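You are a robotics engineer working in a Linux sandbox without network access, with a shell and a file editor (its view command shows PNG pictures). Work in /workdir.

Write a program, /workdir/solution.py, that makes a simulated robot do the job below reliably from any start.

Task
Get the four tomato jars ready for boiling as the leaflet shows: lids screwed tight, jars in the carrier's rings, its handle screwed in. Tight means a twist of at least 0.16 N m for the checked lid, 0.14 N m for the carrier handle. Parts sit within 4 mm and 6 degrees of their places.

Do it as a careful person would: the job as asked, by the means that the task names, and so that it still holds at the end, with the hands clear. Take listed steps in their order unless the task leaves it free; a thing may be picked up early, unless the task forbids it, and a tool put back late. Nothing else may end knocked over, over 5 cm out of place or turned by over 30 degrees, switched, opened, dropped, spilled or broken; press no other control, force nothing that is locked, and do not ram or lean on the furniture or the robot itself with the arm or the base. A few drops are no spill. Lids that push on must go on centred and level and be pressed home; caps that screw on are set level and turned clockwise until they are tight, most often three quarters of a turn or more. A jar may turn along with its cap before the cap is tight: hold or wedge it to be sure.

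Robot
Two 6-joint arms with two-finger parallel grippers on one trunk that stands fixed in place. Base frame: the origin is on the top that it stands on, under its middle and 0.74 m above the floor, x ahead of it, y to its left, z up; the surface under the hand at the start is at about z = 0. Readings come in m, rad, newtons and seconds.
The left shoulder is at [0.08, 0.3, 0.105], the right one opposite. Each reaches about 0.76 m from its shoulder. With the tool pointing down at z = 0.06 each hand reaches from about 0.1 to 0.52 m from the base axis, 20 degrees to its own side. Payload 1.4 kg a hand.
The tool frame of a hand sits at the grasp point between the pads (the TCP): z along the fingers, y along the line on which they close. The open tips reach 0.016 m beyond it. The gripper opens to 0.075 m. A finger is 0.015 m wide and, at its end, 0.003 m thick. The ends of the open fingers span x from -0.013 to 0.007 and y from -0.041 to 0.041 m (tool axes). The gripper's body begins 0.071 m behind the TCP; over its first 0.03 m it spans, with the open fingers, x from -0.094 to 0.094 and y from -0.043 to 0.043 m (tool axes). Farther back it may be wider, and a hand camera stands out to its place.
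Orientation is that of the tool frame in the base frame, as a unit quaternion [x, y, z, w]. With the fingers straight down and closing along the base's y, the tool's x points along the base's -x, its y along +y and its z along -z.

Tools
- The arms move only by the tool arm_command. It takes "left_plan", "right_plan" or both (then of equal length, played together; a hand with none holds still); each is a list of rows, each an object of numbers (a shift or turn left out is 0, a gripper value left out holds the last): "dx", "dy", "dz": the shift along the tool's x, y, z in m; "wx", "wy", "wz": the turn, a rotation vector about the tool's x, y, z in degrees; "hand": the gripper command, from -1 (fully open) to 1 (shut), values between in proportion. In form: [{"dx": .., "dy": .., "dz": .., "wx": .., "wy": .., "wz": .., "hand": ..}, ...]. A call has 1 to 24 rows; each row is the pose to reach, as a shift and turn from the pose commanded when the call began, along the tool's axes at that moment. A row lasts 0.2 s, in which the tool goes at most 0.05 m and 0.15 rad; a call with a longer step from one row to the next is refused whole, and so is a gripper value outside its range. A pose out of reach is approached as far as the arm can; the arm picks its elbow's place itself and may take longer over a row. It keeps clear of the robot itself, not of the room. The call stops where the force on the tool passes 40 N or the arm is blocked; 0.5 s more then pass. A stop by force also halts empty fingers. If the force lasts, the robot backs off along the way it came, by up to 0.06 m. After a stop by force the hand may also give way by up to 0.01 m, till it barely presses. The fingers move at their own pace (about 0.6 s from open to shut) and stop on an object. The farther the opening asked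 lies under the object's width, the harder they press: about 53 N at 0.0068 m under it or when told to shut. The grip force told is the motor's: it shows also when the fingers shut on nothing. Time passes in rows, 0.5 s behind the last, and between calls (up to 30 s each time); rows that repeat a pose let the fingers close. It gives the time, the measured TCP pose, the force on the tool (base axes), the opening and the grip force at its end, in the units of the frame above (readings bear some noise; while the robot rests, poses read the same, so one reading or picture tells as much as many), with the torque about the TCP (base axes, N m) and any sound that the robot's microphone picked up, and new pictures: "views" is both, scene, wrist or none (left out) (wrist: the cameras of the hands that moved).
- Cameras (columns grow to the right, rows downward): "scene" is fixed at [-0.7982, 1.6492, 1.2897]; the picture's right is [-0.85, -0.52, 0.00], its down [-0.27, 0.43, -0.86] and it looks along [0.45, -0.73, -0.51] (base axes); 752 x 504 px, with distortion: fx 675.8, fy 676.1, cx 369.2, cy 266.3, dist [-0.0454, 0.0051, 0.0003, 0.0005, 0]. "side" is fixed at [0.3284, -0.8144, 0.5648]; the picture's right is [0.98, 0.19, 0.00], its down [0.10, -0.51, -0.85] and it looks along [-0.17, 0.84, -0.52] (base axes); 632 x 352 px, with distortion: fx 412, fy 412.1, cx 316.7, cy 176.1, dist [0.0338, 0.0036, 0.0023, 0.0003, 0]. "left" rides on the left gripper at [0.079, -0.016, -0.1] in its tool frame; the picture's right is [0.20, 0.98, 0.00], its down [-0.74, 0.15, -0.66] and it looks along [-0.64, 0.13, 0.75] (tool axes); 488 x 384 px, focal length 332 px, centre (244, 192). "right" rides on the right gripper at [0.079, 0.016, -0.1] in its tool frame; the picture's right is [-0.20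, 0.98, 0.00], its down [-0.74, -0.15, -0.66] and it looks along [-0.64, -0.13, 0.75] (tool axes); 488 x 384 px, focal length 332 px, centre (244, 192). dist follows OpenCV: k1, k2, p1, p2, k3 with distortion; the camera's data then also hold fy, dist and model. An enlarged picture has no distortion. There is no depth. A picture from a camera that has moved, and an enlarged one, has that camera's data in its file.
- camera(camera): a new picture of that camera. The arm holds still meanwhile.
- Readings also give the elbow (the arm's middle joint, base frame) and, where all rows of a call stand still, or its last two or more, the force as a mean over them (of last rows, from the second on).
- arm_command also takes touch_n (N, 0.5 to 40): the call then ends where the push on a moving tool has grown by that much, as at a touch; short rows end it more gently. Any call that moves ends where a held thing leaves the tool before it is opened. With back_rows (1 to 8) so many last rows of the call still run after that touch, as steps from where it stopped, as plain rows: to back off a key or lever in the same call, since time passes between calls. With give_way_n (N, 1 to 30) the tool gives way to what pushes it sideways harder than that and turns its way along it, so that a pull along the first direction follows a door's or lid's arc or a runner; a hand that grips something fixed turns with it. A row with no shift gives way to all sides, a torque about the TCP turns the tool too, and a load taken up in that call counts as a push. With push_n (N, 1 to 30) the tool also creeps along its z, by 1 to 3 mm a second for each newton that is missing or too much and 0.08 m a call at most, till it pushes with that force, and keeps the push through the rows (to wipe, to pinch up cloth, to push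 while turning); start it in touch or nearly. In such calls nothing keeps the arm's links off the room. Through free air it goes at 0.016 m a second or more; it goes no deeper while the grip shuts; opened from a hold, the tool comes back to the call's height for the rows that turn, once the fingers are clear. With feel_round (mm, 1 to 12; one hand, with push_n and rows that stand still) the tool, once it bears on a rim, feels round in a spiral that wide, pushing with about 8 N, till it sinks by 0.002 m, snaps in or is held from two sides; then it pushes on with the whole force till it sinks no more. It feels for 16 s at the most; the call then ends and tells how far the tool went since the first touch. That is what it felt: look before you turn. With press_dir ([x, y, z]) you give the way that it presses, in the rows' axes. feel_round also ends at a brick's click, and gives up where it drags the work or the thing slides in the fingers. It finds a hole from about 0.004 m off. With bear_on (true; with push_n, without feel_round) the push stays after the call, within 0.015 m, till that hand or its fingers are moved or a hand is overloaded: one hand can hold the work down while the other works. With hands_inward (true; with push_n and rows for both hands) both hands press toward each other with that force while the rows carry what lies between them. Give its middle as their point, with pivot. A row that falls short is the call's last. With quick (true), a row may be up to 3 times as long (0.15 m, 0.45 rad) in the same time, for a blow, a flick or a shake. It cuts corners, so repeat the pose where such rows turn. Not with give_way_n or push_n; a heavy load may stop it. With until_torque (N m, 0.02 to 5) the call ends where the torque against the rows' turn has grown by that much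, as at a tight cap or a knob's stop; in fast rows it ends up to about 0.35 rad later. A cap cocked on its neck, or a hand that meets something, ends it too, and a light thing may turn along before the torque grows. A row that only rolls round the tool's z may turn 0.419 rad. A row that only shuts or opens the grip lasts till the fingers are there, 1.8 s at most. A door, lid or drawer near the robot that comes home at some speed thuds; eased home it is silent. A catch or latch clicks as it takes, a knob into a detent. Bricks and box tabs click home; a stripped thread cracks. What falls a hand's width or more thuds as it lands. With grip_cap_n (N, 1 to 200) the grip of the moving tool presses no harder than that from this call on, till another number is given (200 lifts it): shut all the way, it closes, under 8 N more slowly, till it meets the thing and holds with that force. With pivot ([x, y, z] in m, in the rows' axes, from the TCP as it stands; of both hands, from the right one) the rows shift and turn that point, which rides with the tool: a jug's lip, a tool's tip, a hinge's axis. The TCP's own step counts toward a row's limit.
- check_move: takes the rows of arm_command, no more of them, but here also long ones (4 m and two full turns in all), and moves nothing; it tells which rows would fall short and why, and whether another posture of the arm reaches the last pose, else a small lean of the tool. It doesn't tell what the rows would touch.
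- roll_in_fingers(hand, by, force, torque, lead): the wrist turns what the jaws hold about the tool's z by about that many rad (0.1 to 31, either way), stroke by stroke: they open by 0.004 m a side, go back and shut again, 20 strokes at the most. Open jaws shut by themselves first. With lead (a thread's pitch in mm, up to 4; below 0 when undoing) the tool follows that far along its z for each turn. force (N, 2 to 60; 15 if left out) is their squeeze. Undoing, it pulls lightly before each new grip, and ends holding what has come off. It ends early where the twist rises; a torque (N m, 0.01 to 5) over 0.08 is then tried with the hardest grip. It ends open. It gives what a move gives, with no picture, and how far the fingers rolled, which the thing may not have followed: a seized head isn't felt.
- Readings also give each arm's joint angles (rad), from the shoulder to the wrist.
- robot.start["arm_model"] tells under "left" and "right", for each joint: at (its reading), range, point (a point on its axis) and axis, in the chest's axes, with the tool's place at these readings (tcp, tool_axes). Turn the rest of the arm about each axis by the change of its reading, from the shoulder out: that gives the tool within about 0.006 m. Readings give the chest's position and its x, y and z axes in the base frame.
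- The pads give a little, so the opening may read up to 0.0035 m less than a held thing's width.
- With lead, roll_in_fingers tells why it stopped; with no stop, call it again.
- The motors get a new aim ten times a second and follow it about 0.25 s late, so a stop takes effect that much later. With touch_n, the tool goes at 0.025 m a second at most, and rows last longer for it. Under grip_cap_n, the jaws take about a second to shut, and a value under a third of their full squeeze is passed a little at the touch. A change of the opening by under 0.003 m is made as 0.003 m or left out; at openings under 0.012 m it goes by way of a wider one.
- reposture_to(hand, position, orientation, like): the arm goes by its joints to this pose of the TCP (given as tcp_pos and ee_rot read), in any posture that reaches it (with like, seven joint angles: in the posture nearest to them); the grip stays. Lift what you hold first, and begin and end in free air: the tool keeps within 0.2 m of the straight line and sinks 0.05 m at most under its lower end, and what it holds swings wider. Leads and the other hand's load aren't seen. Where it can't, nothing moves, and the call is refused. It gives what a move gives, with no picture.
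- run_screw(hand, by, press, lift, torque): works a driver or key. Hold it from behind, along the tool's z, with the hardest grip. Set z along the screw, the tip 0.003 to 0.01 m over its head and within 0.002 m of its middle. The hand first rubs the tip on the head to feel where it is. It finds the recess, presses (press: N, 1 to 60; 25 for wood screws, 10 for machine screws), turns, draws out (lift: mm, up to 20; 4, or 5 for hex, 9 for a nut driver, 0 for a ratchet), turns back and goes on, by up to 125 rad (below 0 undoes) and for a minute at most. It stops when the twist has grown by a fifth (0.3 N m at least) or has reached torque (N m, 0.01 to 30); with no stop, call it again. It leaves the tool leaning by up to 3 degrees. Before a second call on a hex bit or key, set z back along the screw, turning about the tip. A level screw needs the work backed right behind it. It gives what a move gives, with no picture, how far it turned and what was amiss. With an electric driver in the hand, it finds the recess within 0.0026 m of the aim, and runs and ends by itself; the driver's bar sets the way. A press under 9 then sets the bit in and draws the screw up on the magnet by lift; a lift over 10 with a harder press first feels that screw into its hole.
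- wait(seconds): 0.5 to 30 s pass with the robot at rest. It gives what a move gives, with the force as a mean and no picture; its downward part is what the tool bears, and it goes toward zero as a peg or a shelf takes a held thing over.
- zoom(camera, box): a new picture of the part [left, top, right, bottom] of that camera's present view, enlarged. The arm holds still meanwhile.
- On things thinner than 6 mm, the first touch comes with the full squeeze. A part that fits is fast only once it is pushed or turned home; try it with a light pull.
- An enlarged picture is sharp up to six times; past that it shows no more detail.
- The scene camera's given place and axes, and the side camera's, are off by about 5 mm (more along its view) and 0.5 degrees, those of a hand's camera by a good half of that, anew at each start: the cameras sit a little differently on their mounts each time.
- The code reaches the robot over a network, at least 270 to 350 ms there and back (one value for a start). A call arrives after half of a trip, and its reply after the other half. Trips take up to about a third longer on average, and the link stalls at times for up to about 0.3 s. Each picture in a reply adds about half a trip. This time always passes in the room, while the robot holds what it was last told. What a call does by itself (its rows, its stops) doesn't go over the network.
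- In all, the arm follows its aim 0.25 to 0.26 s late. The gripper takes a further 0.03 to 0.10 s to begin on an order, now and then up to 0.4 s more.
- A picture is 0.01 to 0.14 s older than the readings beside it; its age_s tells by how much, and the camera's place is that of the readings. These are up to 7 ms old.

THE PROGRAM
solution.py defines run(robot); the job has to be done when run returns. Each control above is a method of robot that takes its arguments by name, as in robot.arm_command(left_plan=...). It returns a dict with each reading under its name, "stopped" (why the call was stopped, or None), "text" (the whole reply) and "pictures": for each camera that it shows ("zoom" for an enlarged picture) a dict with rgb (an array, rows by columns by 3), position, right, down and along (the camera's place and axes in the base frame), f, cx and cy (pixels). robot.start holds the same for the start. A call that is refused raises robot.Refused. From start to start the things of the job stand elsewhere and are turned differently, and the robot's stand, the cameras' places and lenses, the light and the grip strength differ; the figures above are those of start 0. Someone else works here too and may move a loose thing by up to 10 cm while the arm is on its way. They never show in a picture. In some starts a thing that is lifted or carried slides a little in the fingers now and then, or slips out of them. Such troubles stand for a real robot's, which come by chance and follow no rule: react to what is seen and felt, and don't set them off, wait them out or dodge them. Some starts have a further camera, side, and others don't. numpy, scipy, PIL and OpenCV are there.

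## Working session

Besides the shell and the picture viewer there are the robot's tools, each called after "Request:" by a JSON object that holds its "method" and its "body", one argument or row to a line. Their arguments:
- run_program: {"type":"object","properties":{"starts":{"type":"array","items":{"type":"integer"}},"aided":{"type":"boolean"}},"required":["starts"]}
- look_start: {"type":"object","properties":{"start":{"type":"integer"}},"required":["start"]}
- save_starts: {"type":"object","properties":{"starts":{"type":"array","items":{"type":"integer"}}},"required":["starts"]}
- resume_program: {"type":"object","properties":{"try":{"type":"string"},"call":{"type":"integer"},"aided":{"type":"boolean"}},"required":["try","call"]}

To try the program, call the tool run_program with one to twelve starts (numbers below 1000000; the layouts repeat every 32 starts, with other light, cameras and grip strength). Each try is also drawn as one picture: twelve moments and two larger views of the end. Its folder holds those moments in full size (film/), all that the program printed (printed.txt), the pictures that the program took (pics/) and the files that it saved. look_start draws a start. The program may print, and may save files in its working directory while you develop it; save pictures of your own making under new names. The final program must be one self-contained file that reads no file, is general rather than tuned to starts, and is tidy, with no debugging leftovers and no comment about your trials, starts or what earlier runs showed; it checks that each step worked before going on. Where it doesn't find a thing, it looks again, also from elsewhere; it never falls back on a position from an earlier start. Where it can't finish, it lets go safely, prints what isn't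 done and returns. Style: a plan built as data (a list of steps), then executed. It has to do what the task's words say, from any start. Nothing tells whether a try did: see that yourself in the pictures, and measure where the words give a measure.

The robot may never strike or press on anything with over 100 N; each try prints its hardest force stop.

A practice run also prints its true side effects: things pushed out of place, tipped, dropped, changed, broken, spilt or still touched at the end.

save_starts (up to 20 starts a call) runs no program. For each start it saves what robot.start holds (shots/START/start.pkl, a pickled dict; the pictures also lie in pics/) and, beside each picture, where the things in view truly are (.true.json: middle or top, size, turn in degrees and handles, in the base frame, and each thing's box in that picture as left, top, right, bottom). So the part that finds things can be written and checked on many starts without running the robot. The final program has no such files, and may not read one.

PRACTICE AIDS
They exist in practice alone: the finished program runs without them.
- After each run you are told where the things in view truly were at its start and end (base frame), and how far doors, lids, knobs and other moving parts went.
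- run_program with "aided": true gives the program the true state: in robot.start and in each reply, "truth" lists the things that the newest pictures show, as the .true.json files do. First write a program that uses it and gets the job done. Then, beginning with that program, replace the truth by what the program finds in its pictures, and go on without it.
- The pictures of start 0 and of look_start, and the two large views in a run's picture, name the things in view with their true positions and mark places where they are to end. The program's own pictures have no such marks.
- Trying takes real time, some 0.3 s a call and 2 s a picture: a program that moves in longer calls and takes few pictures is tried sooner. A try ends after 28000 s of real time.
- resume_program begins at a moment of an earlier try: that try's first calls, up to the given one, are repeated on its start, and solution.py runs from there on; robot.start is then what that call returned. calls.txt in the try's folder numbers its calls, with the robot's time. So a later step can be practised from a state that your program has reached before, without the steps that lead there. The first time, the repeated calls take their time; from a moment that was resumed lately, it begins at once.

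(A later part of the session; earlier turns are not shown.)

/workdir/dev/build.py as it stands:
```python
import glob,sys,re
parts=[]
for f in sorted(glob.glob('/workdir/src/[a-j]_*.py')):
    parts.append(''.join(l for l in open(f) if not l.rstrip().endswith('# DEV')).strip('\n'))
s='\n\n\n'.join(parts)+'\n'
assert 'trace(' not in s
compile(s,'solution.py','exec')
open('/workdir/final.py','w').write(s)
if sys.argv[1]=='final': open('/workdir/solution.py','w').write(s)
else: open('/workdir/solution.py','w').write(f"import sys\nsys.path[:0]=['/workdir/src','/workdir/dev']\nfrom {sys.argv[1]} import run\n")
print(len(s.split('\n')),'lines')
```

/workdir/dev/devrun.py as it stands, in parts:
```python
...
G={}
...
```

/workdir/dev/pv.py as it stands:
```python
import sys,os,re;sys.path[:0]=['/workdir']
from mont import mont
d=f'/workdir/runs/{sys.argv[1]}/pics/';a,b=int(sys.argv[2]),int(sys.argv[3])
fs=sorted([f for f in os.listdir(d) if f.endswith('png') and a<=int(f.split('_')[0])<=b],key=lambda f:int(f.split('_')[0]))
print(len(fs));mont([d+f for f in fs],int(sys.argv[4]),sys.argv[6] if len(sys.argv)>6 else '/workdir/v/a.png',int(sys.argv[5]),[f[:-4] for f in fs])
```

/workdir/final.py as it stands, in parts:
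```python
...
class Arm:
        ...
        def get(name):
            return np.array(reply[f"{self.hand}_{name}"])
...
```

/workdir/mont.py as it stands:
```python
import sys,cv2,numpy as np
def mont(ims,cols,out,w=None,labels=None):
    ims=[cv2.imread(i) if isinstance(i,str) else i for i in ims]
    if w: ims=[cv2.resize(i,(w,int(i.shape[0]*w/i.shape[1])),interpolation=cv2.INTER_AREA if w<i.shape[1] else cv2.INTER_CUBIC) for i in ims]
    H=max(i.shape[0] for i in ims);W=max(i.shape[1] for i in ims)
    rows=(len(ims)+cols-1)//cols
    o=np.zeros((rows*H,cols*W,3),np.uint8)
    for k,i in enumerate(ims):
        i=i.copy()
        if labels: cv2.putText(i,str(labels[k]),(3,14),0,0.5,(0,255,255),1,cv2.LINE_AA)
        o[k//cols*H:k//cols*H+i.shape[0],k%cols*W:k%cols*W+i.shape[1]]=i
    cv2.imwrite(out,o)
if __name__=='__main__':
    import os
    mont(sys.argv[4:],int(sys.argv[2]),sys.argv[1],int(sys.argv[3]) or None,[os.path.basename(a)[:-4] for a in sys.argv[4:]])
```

View /workdir/v/a.png

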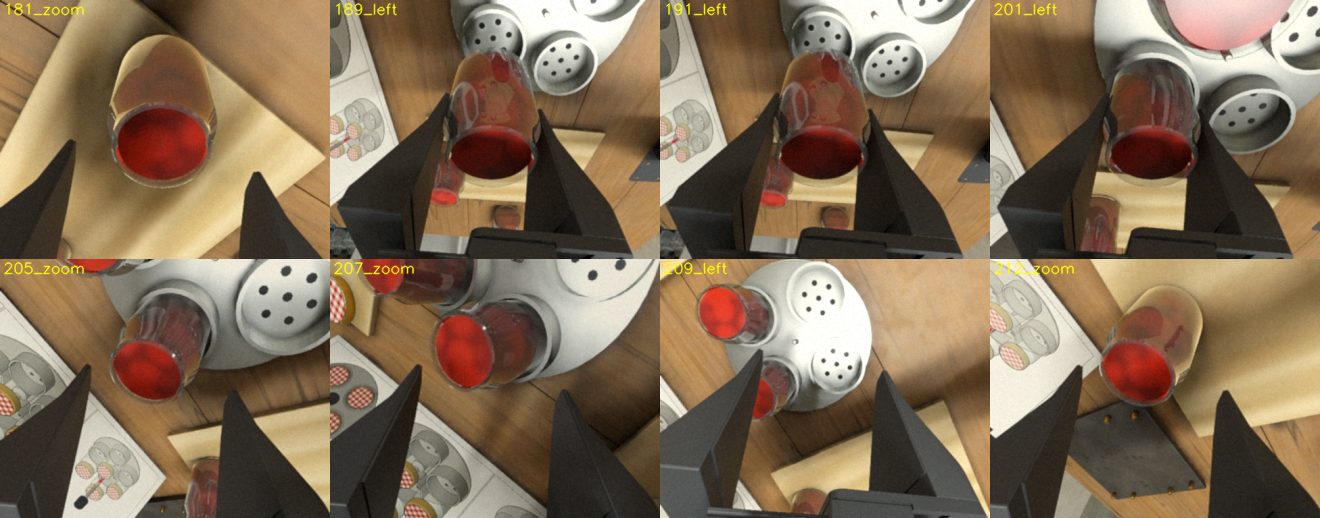

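View /workdir/v/b.png

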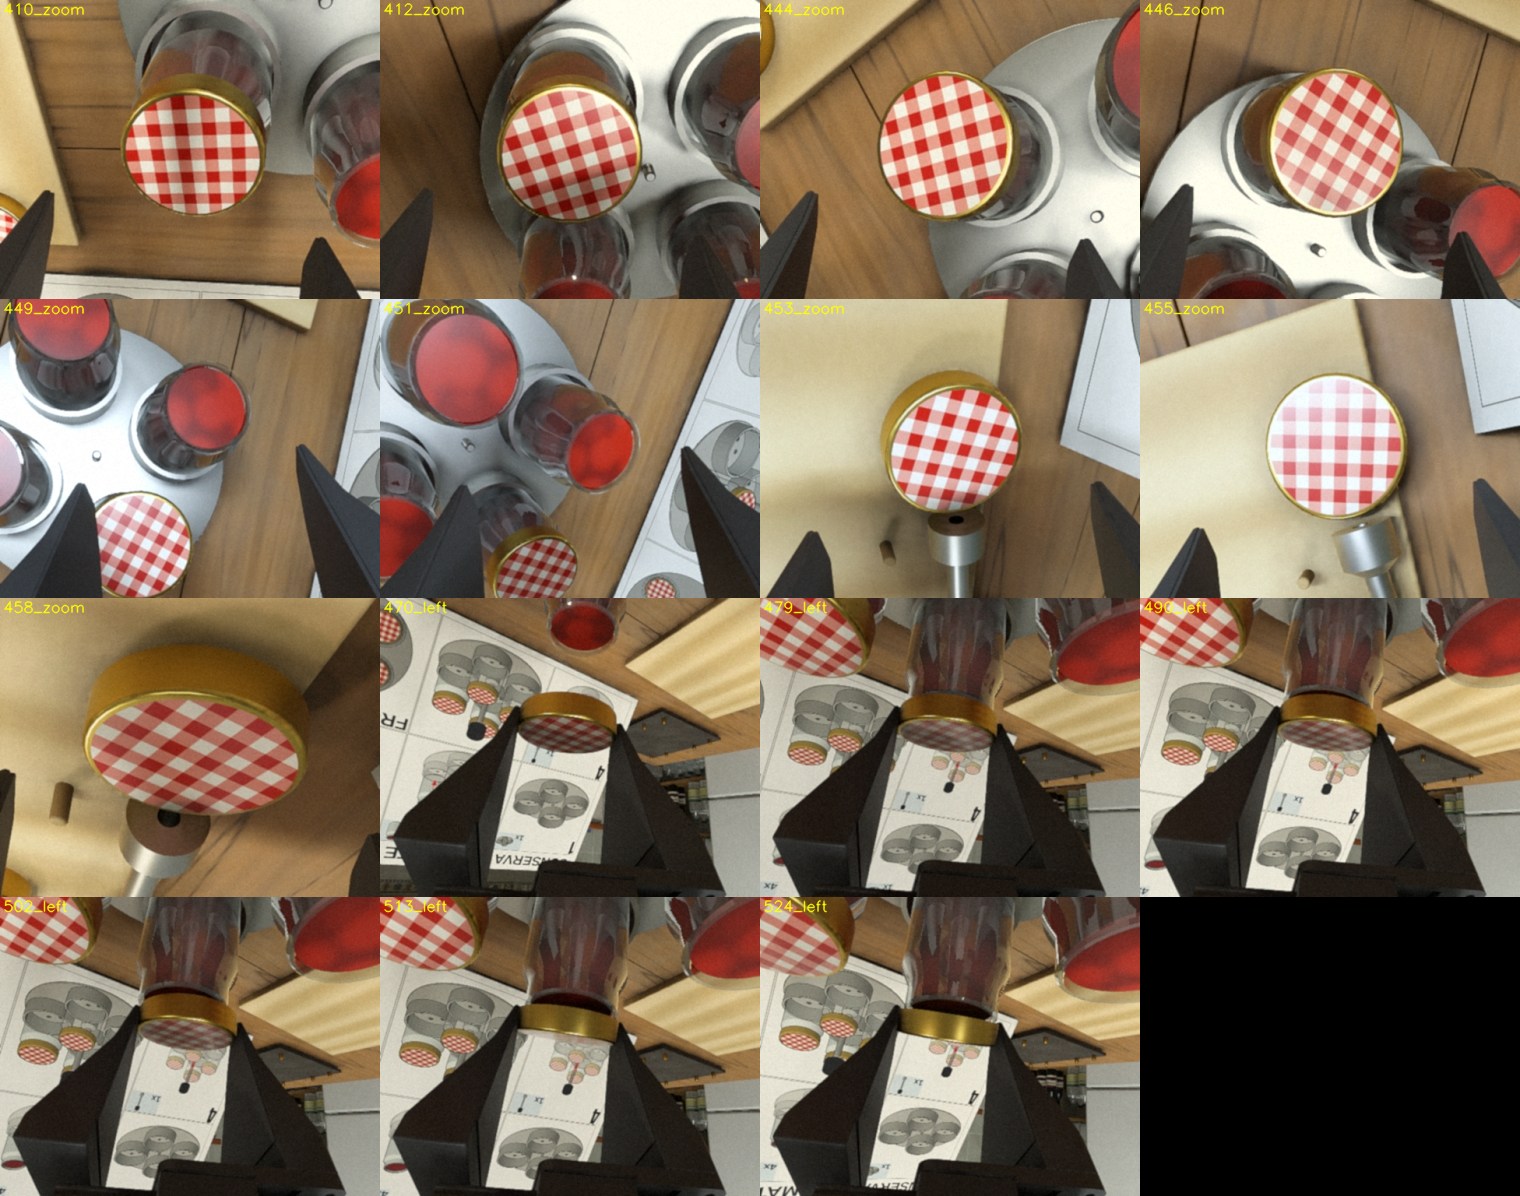

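```bash
cd /workdir && python3 dev/pv.py 048_start96004 530 640 7 220 v/a.png;  python3 dev/pv.py 048_start96031 112 260 8 200 v/b.png; awk '$2>150 && $2<900 {printf "%s:%d:%s ", $1, $2, substr($4,1,1)}' runs/048_start96031/calls.txt; cat dev/x14.py
```

```text
29
39
82:152:a 83:152:z 84:156:a 85:156:z 86:167:a 87:168:z 88:171:a 89:172:z 90:177:a 91:177:z 92:180:a 93:181:c 94:194:a 95:195:z 96:198:a 97:198:z 98:203:a 99:203:z 100:209:a 101:210:a 102:210:z 103:233:a 104:239:a 105:239:z 106:241:a 107:243:a 108:245:a 109:247:a 110:250:a 111:251:c 112:253:a 113:254:a 114:255:a 115:256:a 116:257:a 117:258:a 118:262:a 119:265:a 120:267:a 121:268:a 122:274:a 123:275:a 124:279:a 125:279:z 126:282:a 127:283:z 128:298:a 129:303:a 130:303:z 131:305:a 132:308:a 133:309:a 134:310:a 135:311:a 136:312:a 137:315:a 138:320:a 139:320:c 140:322:a 141:324:a 142:325:a 143:326:a 144:327:a 145:328:a 146:332:a 147:336:a 148:337:a 149:338:a 150:344:a 151:348:a 152:348:z 153:352:a 154:352:z 155:356:a 156:357:z 157:358:a 158:361:a 159:363:a 160:365:a 161:371:a 162:372:a 163:373:c 164:374:a 165:375:a 166:375:c 167:381:a 168:383:a 169:387:a 170:387:c 171:392:a 172:398:a 173:401:a 174:402:a 175:403:a 176:409:a 177:412:a 178:415:a 179:416:c 180:419:a 181:419:c 182:425:a 183:428:a 184:429:c 185:431:a 186:431:c 187:434:a 188:434:c 189:437:a 190:437:c 191:440:a 192:440:c 193:442:a 194:442:c 195:444:a 196:445:c 197:448:a 198:448:c 199:450:a 200:451:c 201:455:a 202:458:a 203:458:c 204:461:a 205:462:c 206:467:a 207:470:a 208:471:c 209:473:a 210:473:c 211:476:a 212:477:c 213:479:a 214:480:c 215:482:a 216:482:c 217:484:a 218:485:c 219:487:a 220:487:c 221:490:a 222:491:c 223:493:a 224:493:c 225:502:a 226:503:z 227:506:a 228:507:z 229:510:a 230:512:a 231:513:z 232:516:a 233:516:z 234:519:a 235:519:z 236:522:a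 237:526:a 238:527:z 239:529:a 240:529:z 241:534:a 242:537:a 243:538:c 244:540:a 245:540:c 246:546:a 247:549:a 248:549:c 249:552:a 250:553:c 251:555:a 252:555:c 253:558:a 254:558:c 255:560:a 256:561:c 257:563:a 258:563:c 259:565:a 260:565:c 261:568:a 262:569:c 263:571:a 264:572:c 265:576:a 266:579:a 267:579:c 268:582:a 269:583:c 270:588:a 271:591:a 272:591:c 273:594:a 274:594:c 275:597:a 276:597:c 277:600:a 278:601:c 279:603:a 280:604:c 281:606:a 282:606:c 283:609:a 284:609:c 285:612:a 286:613:c 287:615:a 288:615:c 289:624:a 290:627:a 291:627:z 292:631:a 293:631:z 294:634:a 295:635:z 296:637:a 297:641:a 298:642:z 299:645:a 300:645:z 301:649:a 302:654:a 303:654:z 304:660:a 305:660:c 306:663:a 307:664:c 308:669:a 309:671:a 310:672:c 311:675:a 312:675:c 313:678:a 314:679:c 315:681:a 316:682:c 317:685:a 318:685:c 319:687:a 320:688:c 321:691:a 322:691:c 323:696:a 324:696:c 325:699:a 326:699:c 327:703:a 328:706:a 329:706:c 330:710:a 331:710:c 332:716:a 333:720:a 334:720:c 335:723:a 336:723:c 337:726:a 338:726:c 339:729:a 340:729:c 341:732:a 342:732:c 343:734:a 344:735:c 345:738:a 346:738:c 347:741:a 348:742:c 349:744:a 350:744:c 351:752:a 352:755:a 353:755:z 354:759:a 355:759:z 356:764:a 357:768:a 358:768:z 359:771:a 360:771:z 361:774:a 362:774:z 363:777:a 364:777:z 365:780:a 366:781:z 367:784:a 368:785:z 369:788:a 370:788:z 371:791:a 372:791:z 373:794:a 374:795:z 375:798:a 376:802:a 377:803:c 378:806:a 379:807:z 380:810:a 381:810:z 382:814:a 383:815:z 384:816:a 385:819:a 386:820:a 387:821:a 388:822:a 389:824:a 390:826:a 391:831:a 392:835:a 393:835:c 394:836:a 395:837:a 396:838:c 397:844:a 398:845:a 399:849:a 400:850:c 401:852:a 402:852:c 403:856:a 404:861:a 405:861:c 406:863:a 407:864:a 408:865:a 409:866:a 410:867:a 411:868:a 412:869:a 413:870:a 414:871:a 415:872:a 416:876:a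 417:876:c 418:877:a 419:878:a 420:880:a 421:881:a 422:882:a 423:883:a 424:884:a 425:885:a 426:886:a 427:890:a 428:890:c 429:891:a 430:892:a 431:893:a 432:894:a 433:896:a 434:897:a 435:898:a 436:899:a """probe: prints the readings at a moment and takes pictures"""
import numpy as np,cv2
from scipy.spatial.transform import Rotation
def run(robot):
    s=robot.start
    for h in('left','right'):
        R=Rotation.from_quat(s[h+'_ee_rot']).as_matrix()
        print(h,s[h+'_tcp_pos'],'z',R[:,2].round(2),'x',R[:,0].round(2),'w',s[h+'_width'],'g',s[h+'_grip_force'],'F',s[h+'_force'])
    ims=[]
    for h in('left','right'):
        r=robot.camera(camera=h);ims.append(cv2.resize(r['pictures'][h]['rgb'],(640,500)))
    print([(x['name'],x['centre'],x['tilt']) for x in r['truth'] if x['centre'][2]>0.04 and 'leaf' not in x['name']])
    cv2.imwrite('probe.png',np.hstack(ims)[...,::-1])
```

View /workdir/v/a.png

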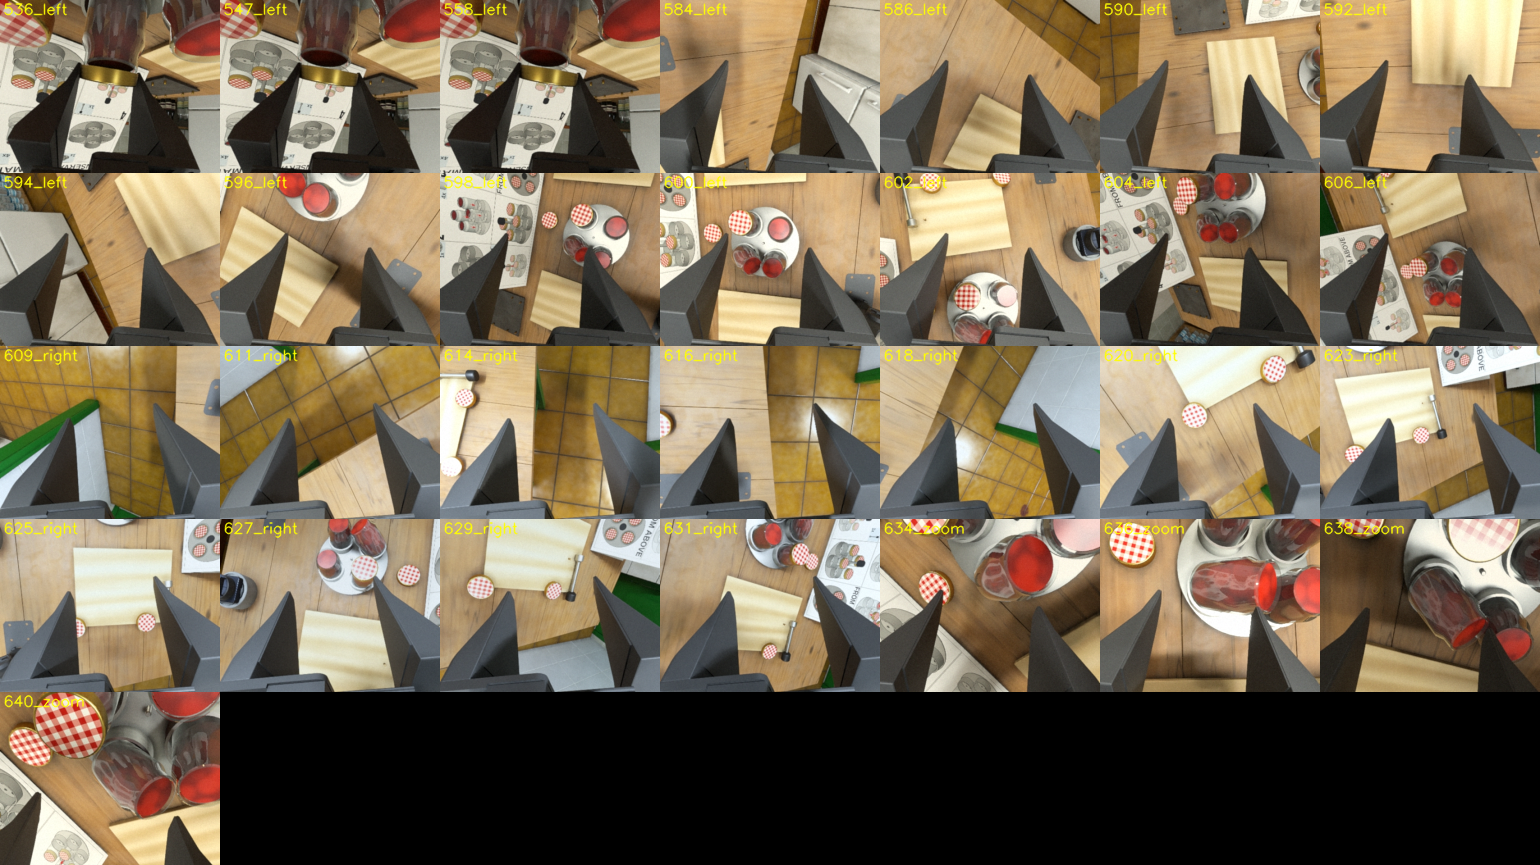

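View /workdir/v/b.png

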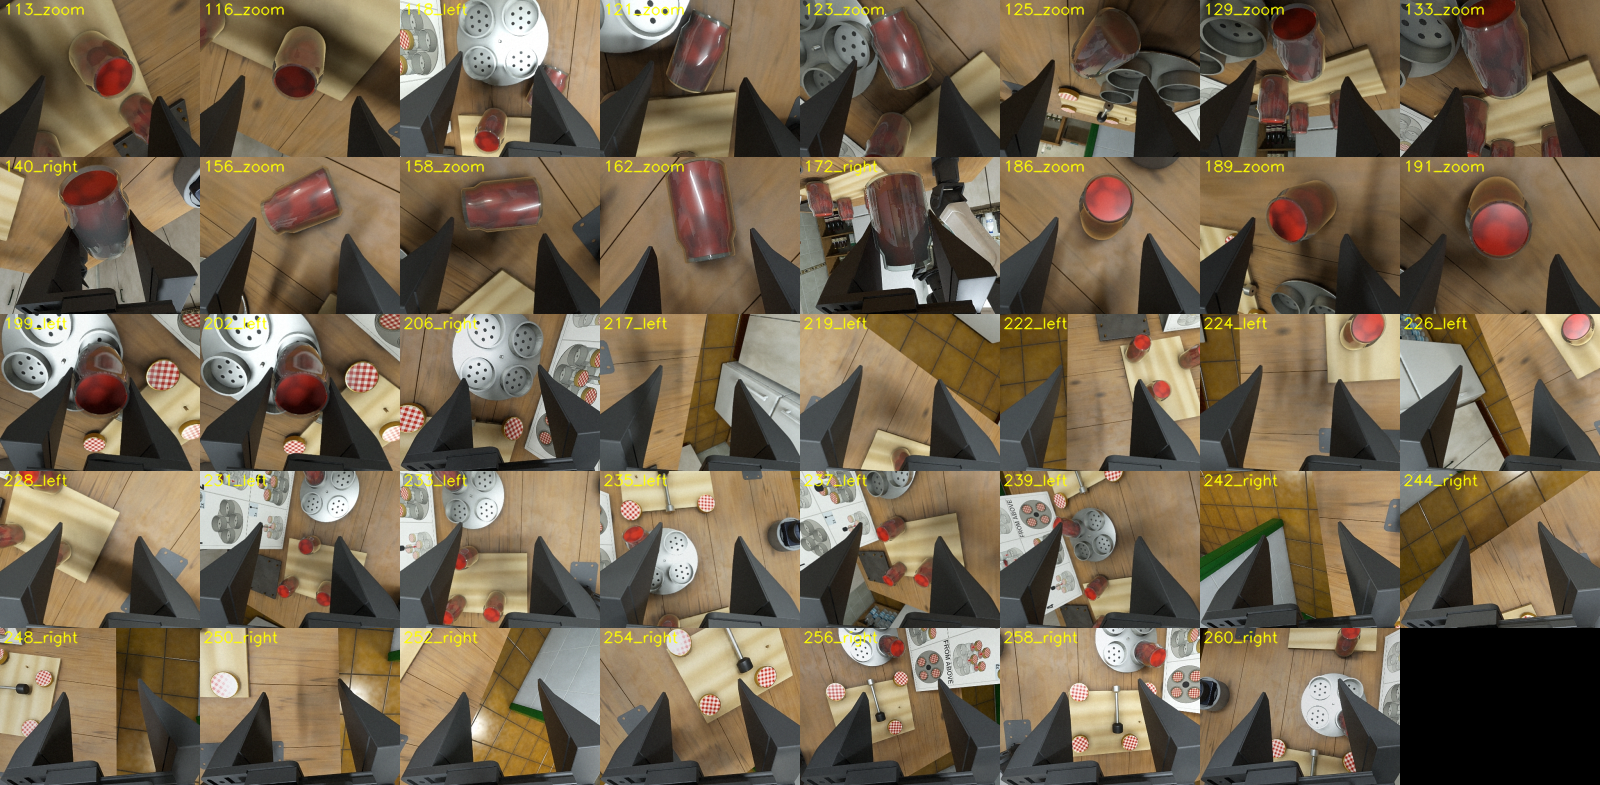

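```bash
cd /workdir && python3 dev/pv.py 048_start96031 412 530 6 260 v/b.png; awk '$2>899 && $2<1080 {printf "%s:%d:%s ", $1, $2, substr($4,1,1)}' runs/048_start96031/calls.txt; cat > dev/x14.py <<'E'
"""probe: prints the readings at a moment and takes pictures"""
import numpy as np,cv2
from scipy.spatial.transform import Rotation
def run(robot):
    s=robot.start
    for h in('left','right'):
        R=Rotation.from_quat(s[h+'_ee_rot']).as_matrix()
        print(h,s[h+'_tcp_pos'],'z',R[:,2].round(2),'x',R[:,0].round(2),'w',s[h+'_width'],'g',s[h+'_grip_force'],'F',s[h+'_force'])
    ims=[];seen={}
    for h in('left','scene'):
        r=robot.camera(camera=h);ims.append(cv2.resize(r['pictures'][h]['rgb'],(640,500)))
        for x in r['truth']: seen[tuple(np.round(x['centre'],3))]=x
    print([(x['name'],x['centre'],x['tilt'],x['yaw']) for x in seen.values() if (x['centre'][2]>0.04 or 'jar carrier' in x['name']) and 'leaf' not in x['name']])
    cv2.imwrite('probe.png',np.hstack(ims)[...,::-1])
E
cd dev && python3 build.py x14
```

```text
22
436:899:a 437:900:a 438:903:a 439:904:c 440:905:a 441:906:a 442:907:a 443:908:a 444:909:a 445:910:a 446:914:a 447:914:c 448:916:a 449:917:a 450:918:a 451:919:a 452:920:a 453:921:a 454:922:a 455:923:a 456:924:a 457:928:a 458:928:c 459:930:a 460:931:a 461:932:a 462:933:a 463:934:a 464:935:a 465:939:a 466:939:c 467:940:a 468:942:a 469:943:a 470:944:a 471:945:a 472:946:a 473:947:a 474:950:a 475:951:c 476:952:a 477:953:a 478:954:a 479:955:a 480:956:a 481:957:a 482:958:a 483:959:a 484:960:a 485:964:a 486:964:c 487:966:a 488:967:a 489:971:a 490:971:c 491:972:a 492:974:a 493:975:a 494:976:a 495:977:a 496:978:a 497:979:a 498:981:a 499:984:a 500:988:a 501:990:a 502:992:a 503:995:a 504:999:a 505:999:c 506:1002:a 507:1003:c 508:1008:a 509:1011:a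 510:1012:c 511:1014:a 512:1014:c 513:1017:a 514:1017:c 515:1020:a 516:1020:c 517:1023:a 518:1023:c 519:1025:a 520:1025:c 521:1028:a 522:1028:c 523:1031:a 524:1031:c 525:1033:a 526:1034:c 527:1038:a 528:1041:a 529:1041:c 530:1044:a 531:1045:c 532:1051:a 533:1054:a 534:1054:c 535:1056:a 536:1057:c 537:1059:a 538:1059:c 539:1062:a 540:1062:c 541:1065:a 542:1065:c 543:1067:a 544:1068:c 545:1070:a 546:1070:c 547:1073:a 548:1073:c 549:1075:a 550:1076:c 2357 lines
```

View /workdir/v/b.png

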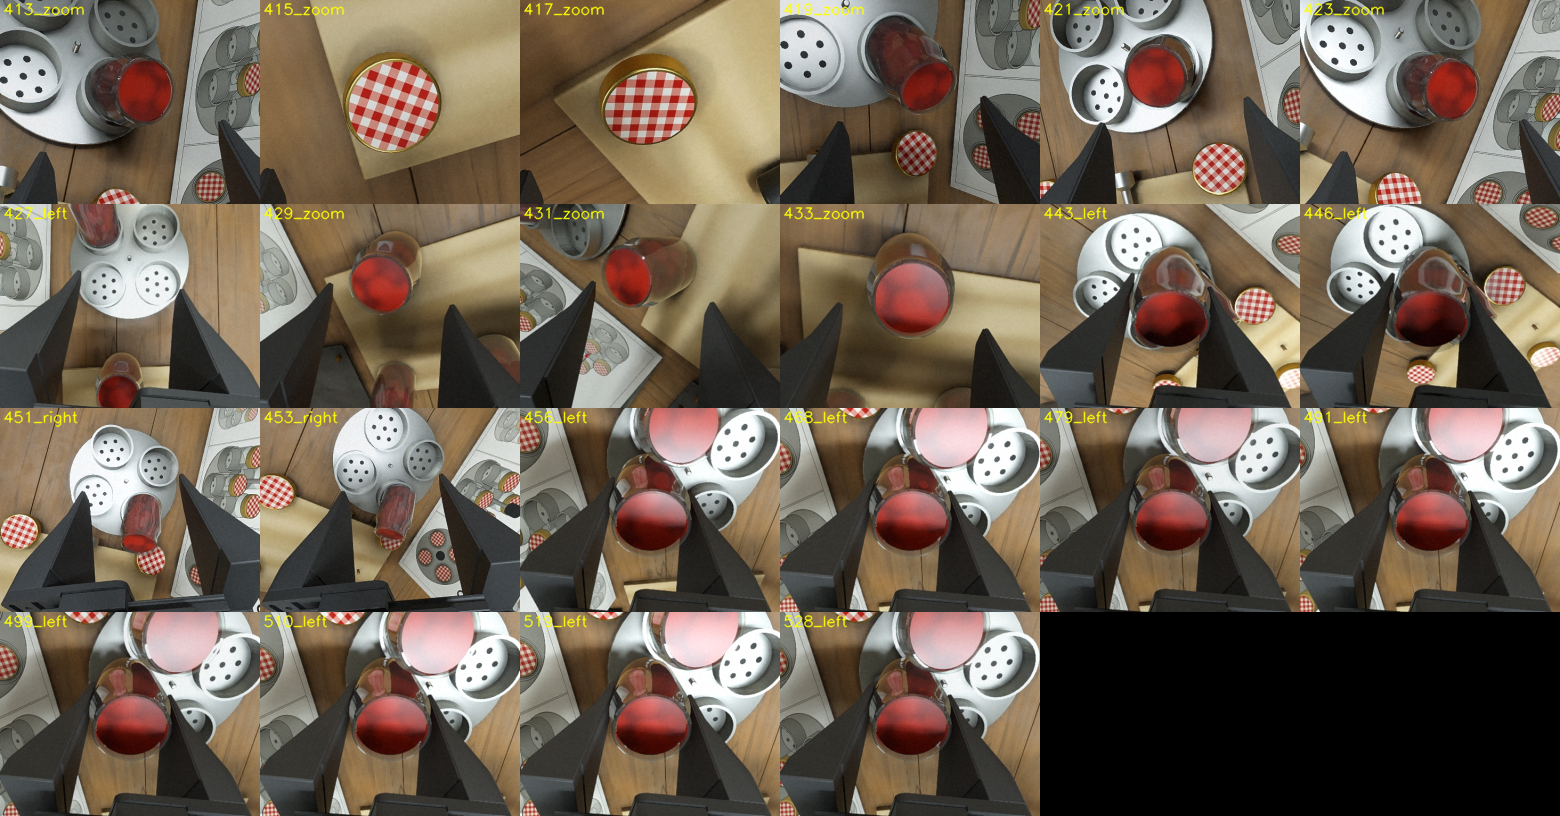

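Request:
{"method": "resume_program", "body": {
  "try": "048_start96004",
  "call": 428,
  "aided": true
}}

```text
start 96004: the program ran to its end; ended at 904 s after 2 calls; force stops 0; side effects: bm lid2 is still touched; picture: runs/049_start96004/film.png
truly, at the start (base frame, m): jar carrier middle [0.312, 0.121, 0.016], turned -104.0 degrees; tomato jar middle [0.313, 0.539, 0.027], turned 0.0 degrees; tomato jar middle [0.217, 0.339, 0.051], turned -147.0 degrees; tomato jar middle [0.311, 0.339, 0.051], turned 139.0 degrees; tomato jar middle [0.418, 0.333, 0.051], turned 46.0 degrees; checked lid middle [0.361, -0.068, 0.016], turned -172.0 degrees; checked lid middle [0.201, -0.223, 0.012], turned -94.0 degrees; checked lid middle [0.446, -0.075, 0.016], turned 74.0 degrees; checked lid middle [0.393, -0.218, 0.016], turned 130.0 degrees; carrier handle middle [0.46, -0.173, 0.024], turned 96.0 degrees; jar board middle [0.323, 0.369, 0.005], turned -93.0 degrees; lid board middle [0.335, -0.123, 0.011], turned -90.0 degrees; preserves leaflet middle [0.595, 0.127, 0.133], turned -90.0 degrees; trivet base middle [0.575, 0.467, 0.011], turned -90.0 degrees
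truly, at the end (base frame, m): jar carrier middle [0.313, 0.121, 0.016], turned -104.0 degrees; tomato jar middle [0.285, 0.17, 0.05], turned 64.0 degrees; tomato jar middle [0.362, 0.148, 0.05], turned -86.0 degrees; tomato jar middle [0.344, 0.072, 0.05], turned 99.0 degrees; tomato jar middle [0.263, 0.09, 0.05], turned 144.0 degrees; checked lid middle [0.344, 0.072, 0.087], turned -106.0 degrees; checked lid middle [0.201, -0.223, 0.012], turned -94.0 degrees; checked lid middle [0.366, 0.15, 0.096], turned 178.0 degrees; checked lid middle [0.393, -0.218, 0.016], turned 130.0 degrees; carrier handle middle [0.454, -0.174, 0.024], turned -180.0 degrees; preserves leaflet middle [0.595, 0.127, 0.133], turned -90.0 degrees; jar board middle [0.323, 0.369, 0.005], turned -93.0 degrees; lid board middle [0.335, -0.123, 0.011], turned -90.0 degrees; trivet base middle [0.575, 0.467, 0.011], turned -90.0 degrees
left [0.3572, 0.1433, 0.1084] z [ 0.46  0.14 -0.88] x [-0.8  -0.35 -0.48] w 0.0522 g 44.7 F [-0.2, -0.7, 6.2]
right [0.1625, -0.4228, 0.2623] z [ 0.31 -0.44 -0.84] x [-0.53  0.66 -0.54] w 0.0749 g 0.0 F [0.4, -0.3, 2.0]
[('jar carrier', [0.313, 0.121, 0.016], 0, -104.0), ('tomato jar', [0.285, 0.17, 0.05], 0, 64.0), ('tomato jar', [0.362, 0.148, 0.05], 0, -86.0), ('tomato jar', [0.344, 0.072, 0.05], 0, 99.0), ('tomato jar', [0.263, 0.09, 0.05], 0, 144.0), ('checked lid', [0.344, 0.072, 0.087], 0, -106.0), ('checked lid', [0.365, 0.15, 0.096], 2, 178.0), ('checked lid', [0.366, 0.15, 0.096], 2, 178.0)]
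```

Request:
{"method": "resume_program", "body": {
  "try": "048_start96031",
  "call": 170,
  "aided": true
}}

```text
start 96031: the program ran to its end; ended at 389 s after 2 calls; force stops 0; side effects: bm jar1 is still touched; picture: runs/050_start96031/film.png
truly, at the start (base frame, m): jar carrier middle [0.375, 0.021, 0.016], turned 93.0 degrees; tomato jar middle [0.302, 0.328, 0.051], turned -156.0 degrees; tomato jar middle [0.282, 0.11, 0.027], turned 158.0 degrees; tomato jar middle [0.43, 0.351, 0.051], turned 10.0 degrees; tomato jar middle [0.386, 0.19, 0.051], turned 2.0 degrees; checked lid middle [0.235, -0.126, 0.016], turned -10.0 degrees; checked lid middle [0.232, -0.279, 0.016], turned 55.0 degrees; checked lid middle [0.443, -0.126, 0.015], turned -56.0 degrees; checked lid middle [0.388, -0.287, 0.016], turned -107.0 degrees; carrier handle middle [0.342, -0.178, 0.024], turned 92.0 degrees; jar board middle [0.342, 0.284, 0.005], turned -88.0 degrees; lid board middle [0.335, -0.223, 0.011], turned -90.0 degrees; trivet base middle [0.575, 0.367, 0.011], turned -90.0 degrees; preserves leaflet middle [0.595, 0.027, 0.133], turned -90.0 degrees
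truly, at the end (base frame, m): jar carrier middle [0.375, 0.021, 0.016], turned 93.0 degrees; tomato jar middle [0.302, 0.328, 0.051], turned -156.0 degrees; tomato jar middle [0.172, 0.441, 0.242], turned -65.0 degrees; tomato jar middle [0.43, 0.351, 0.051], turned 10.0 degrees; tomato jar middle [0.386, 0.19, 0.051], turned 2.0 degrees; checked lid middle [0.235, -0.126, 0.016], turned -10.0 degrees; checked lid middle [0.232, -0.279, 0.016], turned 55.0 degrees; checked lid middle [0.443, -0.126, 0.015], turned -56.0 degrees; checked lid middle [0.388, -0.287, 0.016], turned -107.0 degrees; carrier handle middle [0.342, -0.178, 0.024], turned 92.0 degrees; lid board middle [0.335, -0.223, 0.011], turned -90.0 degrees; preserves leaflet middle [0.595, 0.027, 0.133], turned -90.0 degrees; jar board middle [0.342, 0.284, 0.005], turned -88.0 degrees
left [0.1613, 0.4261, 0.2657] z [ 0.34  0.43 -0.83] x [-0.51 -0.66 -0.55] w 0.0546 g 43.9 F [1.5, 0.1, 0.6]
right [0.3426, -0.0229, 0.149] z [ 0.07  0.47 -0.88] x [-0.53  0.76  0.36] w 0.0746 g 0.0 F [-1.5, -0.1, 0.7]
[('jar carrier', [0.375, 0.021, 0.016], 0, 93.0), ('tomato jar', [0.302, 0.328, 0.051], 0, -156.0), ('tomato jar', [0.172, 0.441, 0.242], 43, -65.0), ('tomato jar', [0.43, 0.351, 0.051], 0, 10.0), ('tomato jar', [0.386, 0.19, 0.051], 0, 2.0)]
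```

```bash
cd /workdir && cat dev/rec.py; cat > dev/x15.py <<'E'
"""dev run with a time limit"""
import devrun
from devrun import *
LIMIT={'96004':990,'96031':845}
_trace=devrun.trace
def trace(*w):
    _trace(*w)
    if G['robot'].t>LIMIT.get(os.getcwd().split('start')[-1],1e9): raise RuntimeError('limit')
for m in (g_cell,h_plan,i_skill,j_main): m.trace=trace
E
cd dev && python3 build.py x15; sed -n 130,233p ../src/f_find.py
```

```text
"""Development only: a robot wrapper that logs every call."""
import pickle,time,sys,builtins
class Rec:
    def __init__(s,robot):
        s._r=robot;s.start=robot.start;s.Refused=robot.Refused;s.log=[];s.tag='';s.truth=robot.start.get('truth');s.t=0
        s._add('start',{},robot.start,0)
    def _add(s,name,k,r,wall):
        e={a:b for a,b in r.items() if a!='pictures'}
        e['pictures']={c:{a:b for a,b in p.items() if a!='rgb'} for c,p in r.get('pictures',{}).items()}
        e.update(name=name,args=k,wall=wall,tag=s.tag,n=len(s.log));s.log.append(e)
        if r.get('truth'): s.truth=r['truth']
        s.t=r.get('time_s',s.t)
    def __getattr__(s,name):
        def f(**k):
            t=time.time()
            try: r=getattr(s._r,name)(**k)
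            except s.Refused as e:
                s._add(name,k,{'refused':str(e)},0);raise
            s._add(name,k,r,time.time()-t);return r
        return f
    def save(s): pickle.dump(s.log,open('log.pkl','wb'))
_f=None
def note(*a,**k):
    global _f
    if _f is None: _f=open('notes.txt','w',buffering=1)
    print(*a,file=_f,**k)
2357 lines
        return [pose(self.points[cell], rot(2, heading[cell])) for cell in cells]


def within_disc(inner, outer, at=0.0):
    return lambda x, y: (np.hypot(x - at, y) >= inner) & (np.hypot(x - at, y) < outer)


def within_box(half_x, half_y, at=0.0, band=None):
    def test(x, y):
        beyond = np.maximum(np.abs(x - at) - half_x, np.abs(y) - half_y)
        return beyond < 0 if band is None else (beyond > 0.002) & (beyond < band)
    return test


def find_leaflet(views):
    """The middle of the leaflet's front foot edge."""
    table = Chart(views, 0.0)
    paper = table.plain * (1 - table.dark)
    terms = [(paper, 1, within_box(0.009, 0.21, 0.009)), (paper, -0.7, within_box(0.006, 0.21, -0.006)),
             (paper, -0.3, lambda x, y: (np.abs(x - 0.006) < 0.009) & (np.abs(np.abs(y) - 0.225) < 0.015))]
    found = table.search(terms, rad(np.arange(-8, 9, 1)), 0.245, 0.35, 0.1, table.points[..., 0] > 0.35)
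    return found[0] if found else None


def find_boards(views):
    """The boards' edges are paler inside than outside."""
    table = Chart(views, BOARD_H)
    terms = [(table.paler, factor, within_box(*(BOARD_HALF - inward), band=0.007)) for factor, inward in ((0.5, 0.008), (-0.5, 0.001))]
    return [laid_flat(T) for T in table.search(terms, rad(np.arange(-90, 90, 1.5)), 0.19, 0.42, 0.1, most=2)]


def find_trivet(views):
    table = Chart(views, TRIVET_H)
    iron = table.plain * ramp(table.dark, 0, 0.3)
    terms = [(iron, 1, within_box(0.02, TRIVET_HALF, 0.02)), (iron, -0.6, within_box(0.007, TRIVET_HALF, -0.007)),
             (iron, -0.4, lambda x, y: (np.abs(x - 0.02) < 0.02) & (np.abs(np.abs(y) - TRIVET_HALF - 0.007) < 0.007))]
    found = table.search(terms, [0], 0.1, 0.45, 0.1, table.points[..., 0] > 0.35, most=1)
    return [laid_flat(T) for T in found]


def find_full_carrier(views, like):
    """The carrier's pose by the tops of its four jars, turned much like before; None if they don't show."""
    tops = Chart(views, 0.087)
    layer = ramp(cv2.blur(tops.reddish, (5, 5)), 0, 0.3)
    terms = [(layer, factor, lambda x, y, test=test: test(np.abs(x) - RINGS[0, 0], np.abs(y) - RINGS[0, 1]))
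             for factor, test in ((1, within_disc(0, 0.02)), (-0.7, within_disc(0.033, 0.04)))]
    headings = np.arctan2(like[1, 0], like[0, 0]) + rad(np.arange(-24, 25, 3))
    found = tops.search(terms, headings, 0.09, 0.45, 0.1, norm(tops.points - like[:3, 3]) < 0.18, 1)
    return laid_flat(found[0]) if found else None


def candidates(views, allowed):
    """Things that the views may show, where a test of points allows them."""
    low, high = Chart(views, 0.022), Chart(views, 0.083)
    area = allowed(low.points)
    terms = [(high.red, 1, within_disc(0, 0.017)), (high.red, -0.5, within_disc(0.027, 0.036))]
    found = [Thing(JAR, pose([*T[:2, 3], 0.047])) for T in high.search(terms, [0], 0.04, 0.35, 0.025, area)]

    body = low.reddish * np.maximum(low.plain, 0.3)
    terms = [(body, 1, within_box(0.032, 0.02)), (body, -0.8, within_box(0.039, 0.027, band=0.012))]
    found += [Thing(JAR, frame([*T[:2, 3], 0.03], T[:3, 0]))
              for T in low.search(terms, rad(np.arange(0, 180, 10)), 0.07, 0.35, 0.035, area, 10)]

    face = low.plain * (1 - low.dark) * (0.6 + 0.4 * ramp(cv2.blur(low.reddish, (5, 5)), 0, 0.3))
    terms = [(face, 1, within_disc(0, 0.021)), (face, -0.8, within_disc(0.029, 0.038))]
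    found += [Thing(LID, pose([*T[:2, 3], 0.014])) for T in low.search(terms, [0], 0.04, 0.25, 0.03, area, 12)]

    # An overturned lid is as golden as the floor beyond the table's edge.
    floor = ndimage.maximum_filter(ndimage.uniform_filter(low.gold, 51, mode="nearest"), 21)
    off_floor = area & (floor < 0.3) & (norm(low.points) < 0.72)
    terms = [(low.gold, 1, within_disc(0, 0.021)), (low.gold, -1, within_disc(0.033, 0.04))]
    found += [Thing(LID, frame([*T[:2, 3], 0.012], -Z)) for T in low.search(terms, [0], 0.045, 0.3, 0.03, off_floor, 4)]
    terms = [(low.gold, 1, within_box(0.008, 0.022)), (low.gold, -1, within_box(0.018, 0.03, band=0.012))]
    found += [Thing(LID, frame([*T[:2, 3], 0.03], side * T[:3, 0]))
              for T in low.search(terms, rad(np.arange(0, 180, 10)), 0.06, 0.3, 0.03, off_floor, 4) for side in (1, -1)]

    steel = low.plain * (1 - low.reddish)
    terms = [(steel * low.dark, 0.5, within_disc(0, 0.011, 0.056)), (steel * low.dark, -0.5, within_disc(0.021, 0.028, 0.056)),
             (steel, 0.5, within_box(0.052, 0.003, -0.012)), (steel, -0.5, within_box(0.04, 0.008, -0.005, 0.008)),
             (steel, 0.15, within_disc(0, 0.009, -0.06))]
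    return found + [Thing(HANDLE, frame([*T[:2, 3], 0.02], T[:3, 0]))
                    for T in low.search(terms, rad(np.arange(0, 360, 5)), 0.09, 0.2, 0.03, area, 4)]


def refit(thing, views, spread=None, within=0.012, trust_last=False):
    """Fit a thing to the views that could show it; returns those that do, and their share."""
    if spread is None:
        spread = [0.015, 0.006] + ([0.005, 0.005] if thing.kind is JAR and thing.upright else [0.25, 0.25])
    sight = [thing.in_sight(view) for view in views]
    views = [view for view, share in zip(views, sight) if share > 0.35]
    thing.T, counts = fit_outline(thing.model, thing.T, views, spread, within, trust_last)
    shares = counts[:, 0] / np.maximum(counts[:, 1], 1)
    good = [(view, share) for view, share in zip(views, shares)
            if share > (0.5 if thing.upright and thing.kind is not HANDLE else 0.3) and thing.looks_right(view)]
    return [view for view, _ in good], sum(share for _, share in good) / (len(views) + 0.5)


def follow_up(thing, views, spread=None, within=0.006):
    """Move a thing to where the last of these views shows it; tells whether that one does."""
    guess = Thing(thing.kind, thing.T)
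    shown = views[-1] in refit(guess, views, spread, within, True)[0]
    if shown:
        thing.T = guess.T
    return shown
```

Request:
{"method": "run_program", "body": {
  "starts": [96004,96031],
  "aided": true
}}

```text
start 96004: the program ran to its end; ended at 994 s after 471 calls; force stops 0; side effects: bm jar1 is still touched; bm lid2 is still touched; picture: runs/051_start96004/film.png
truly, at the start (base frame, m): jar carrier middle [0.312, 0.121, 0.016], turned -104.0 degrees; tomato jar middle [0.313, 0.539, 0.027], turned 0.0 degrees; tomato jar middle [0.217, 0.339, 0.051], turned -147.0 degrees; tomato jar middle [0.311, 0.339, 0.051], turned 139.0 degrees; tomato jar middle [0.418, 0.333, 0.051], turned 46.0 degrees; checked lid middle [0.361, -0.068, 0.016], turned -172.0 degrees; checked lid middle [0.201, -0.223, 0.012], turned -94.0 degrees; checked lid middle [0.446, -0.075, 0.016], turned 74.0 degrees; checked lid middle [0.393, -0.218, 0.016], turned 130.0 degrees; carrier handle middle [0.46, -0.173, 0.024], turned 96.0 degrees; jar board middle [0.323, 0.369, 0.005], turned -93.0 degrees; lid board middle [0.335, -0.123, 0.011], turned -90.0 degrees; preserves leaflet middle [0.595, 0.127, 0.133], turned -90.0 degrees; trivet base middle [0.575, 0.467, 0.011], turned -90.0 degrees
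truly, at the end (base frame, m): jar carrier middle [0.313, 0.121, 0.016], turned -104.0 degrees; tomato jar middle [0.284, 0.17, 0.05], turned 94.0 degrees; tomato jar middle [0.364, 0.151, 0.05], turned -115.0 degrees; tomato jar middle [0.343, 0.072, 0.05], turned -126.0 degrees; tomato jar middle [0.263, 0.09, 0.05], turned 144.0 degrees; checked lid middle [0.343, 0.072, 0.087], turned -106.0 degrees; checked lid middle [0.201, -0.223, 0.012], turned -94.0 degrees; checked lid middle [0.364, 0.151, 0.087], turned -143.0 degrees; checked lid middle [0.393, -0.218, 0.016], turned 130.0 degrees; carrier handle middle [0.454, -0.174, 0.024], turned -180.0 degrees; jar board middle [0.323, 0.369, 0.005], turned -93.0 degrees; preserves leaflet middle [0.595, 0.127, 0.133], turned -90.0 degrees; lid board middle [0.335, -0.123, 0.011], turned -90.0 degrees; trivet base middle [0.575, 0.467, 0.011], turned -90.0 degrees
^^^^^^^^^^^^^^^^^^^^^^^^^^^^^^^^^^^^^^^^^^^^^^^
  File "/workdir/src/i_skill.py", line 294, in stroke
    trace("stroke", arm, round(float(np.degrees(np.arctan2(turned[1, 0], turned[0, 0])))), stopped and stopped[:60])  # DEV
    ~~~~~^^^^^^^^^^^^^^^^^^^^^^^^^^^^^^^^^^^^^^^^^^^^^^^^^^^^^^^^^^^^^^^^^^^^^^^^^^^^^^^^^^^^^^^^^^^^^^^^^^^^^^^^^^^
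  File "/workdir/dev/x15.py", line 8, in trace
    if G['robot'].t>LIMIT.get(os.getcwd().split('start')[-1],1e9): raise RuntimeError('limit')
                                                                   ^^^^^^^^^^^^^^^^^^^^^^^^^^^
RuntimeError: limit

t 994 cpu 89

start 96031: the program ran to its end; ended at 852 s after 421 calls; force stops 0; side effects: bm jar3 is still touched; picture: runs/051_start96031/film.png
truly, at the start (base frame, m): jar carrier middle [0.375, 0.021, 0.016], turned 93.0 degrees; tomato jar middle [0.302, 0.328, 0.051], turned -156.0 degrees; tomato jar middle [0.282, 0.11, 0.027], turned 158.0 degrees; tomato jar middle [0.43, 0.351, 0.051], turned 10.0 degrees; tomato jar middle [0.386, 0.19, 0.051], turned 2.0 degrees; checked lid middle [0.235, -0.126, 0.016], turned -10.0 degrees; checked lid middle [0.232, -0.279, 0.016], turned 55.0 degrees; checked lid middle [0.443, -0.126, 0.015], turned -56.0 degrees; checked lid middle [0.388, -0.287, 0.016], turned -107.0 degrees; carrier handle middle [0.342, -0.178, 0.024], turned 92.0 degrees; jar board middle [0.342, 0.284, 0.005], turned -88.0 degrees; lid board middle [0.335, -0.223, 0.011], turned -90.0 degrees; trivet base middle [0.575, 0.367, 0.011], turned -90.0 degrees; preserves leaflet middle [0.595, 0.027, 0.133], turned -90.0 degrees
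truly, at the end (base frame, m): jar carrier middle [0.376, 0.021, 0.016], turned 92.0 degrees; tomato jar middle [0.337, -0.022, 0.05], turned 83.0 degrees; tomato jar middle [0.415, 0.062, 0.05], turned 3.0 degrees; tomato jar middle [0.335, 0.06, 0.05], turned -80.0 degrees; tomato jar middle [0.42, -0.021, 0.052], turned -63.0 degrees; checked lid middle [0.422, -0.023, 0.089], turned 80.0 degrees; checked lid middle [0.232, -0.279, 0.016], turned 55.0 degrees; checked lid middle [0.443, -0.126, 0.015], turned -56.0 degrees; checked lid middle [0.388, -0.287, 0.016], turned -107.0 degrees; carrier handle middle [0.342, -0.178, 0.024], turned 92.0 degrees; preserves leaflet middle [0.595, 0.027, 0.133], turned -90.0 degrees; lid board middle [0.335, -0.223, 0.011], turned -90.0 degrees; jar board middle [0.342, 0.284, 0.005], turned -88.0 degrees; trivet base middle [0.575, 0.367, 0.011], turned -90.0 degrees
^^^^^^^^^^^^^^^^^^^^^^^^^^^^^^^^^^^^^^^^^^^^^^^
  File "/workdir/src/i_skill.py", line 294, in stroke
    trace("stroke", arm, round(float(np.degrees(np.arctan2(turned[1, 0], turned[0, 0])))), stopped and stopped[:60])  # DEV
    ~~~~~^^^^^^^^^^^^^^^^^^^^^^^^^^^^^^^^^^^^^^^^^^^^^^^^^^^^^^^^^^^^^^^^^^^^^^^^^^^^^^^^^^^^^^^^^^^^^^^^^^^^^^^^^^^
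  File "/workdir/dev/x15.py", line 8, in trace
    if G['robot'].t>LIMIT.get(os.getcwd().split('start')[-1],1e9): raise RuntimeError('limit')
                                                                   ^^^^^^^^^^^^^^^^^^^^^^^^^^^
RuntimeError: limit

t 852 cpu 92
```

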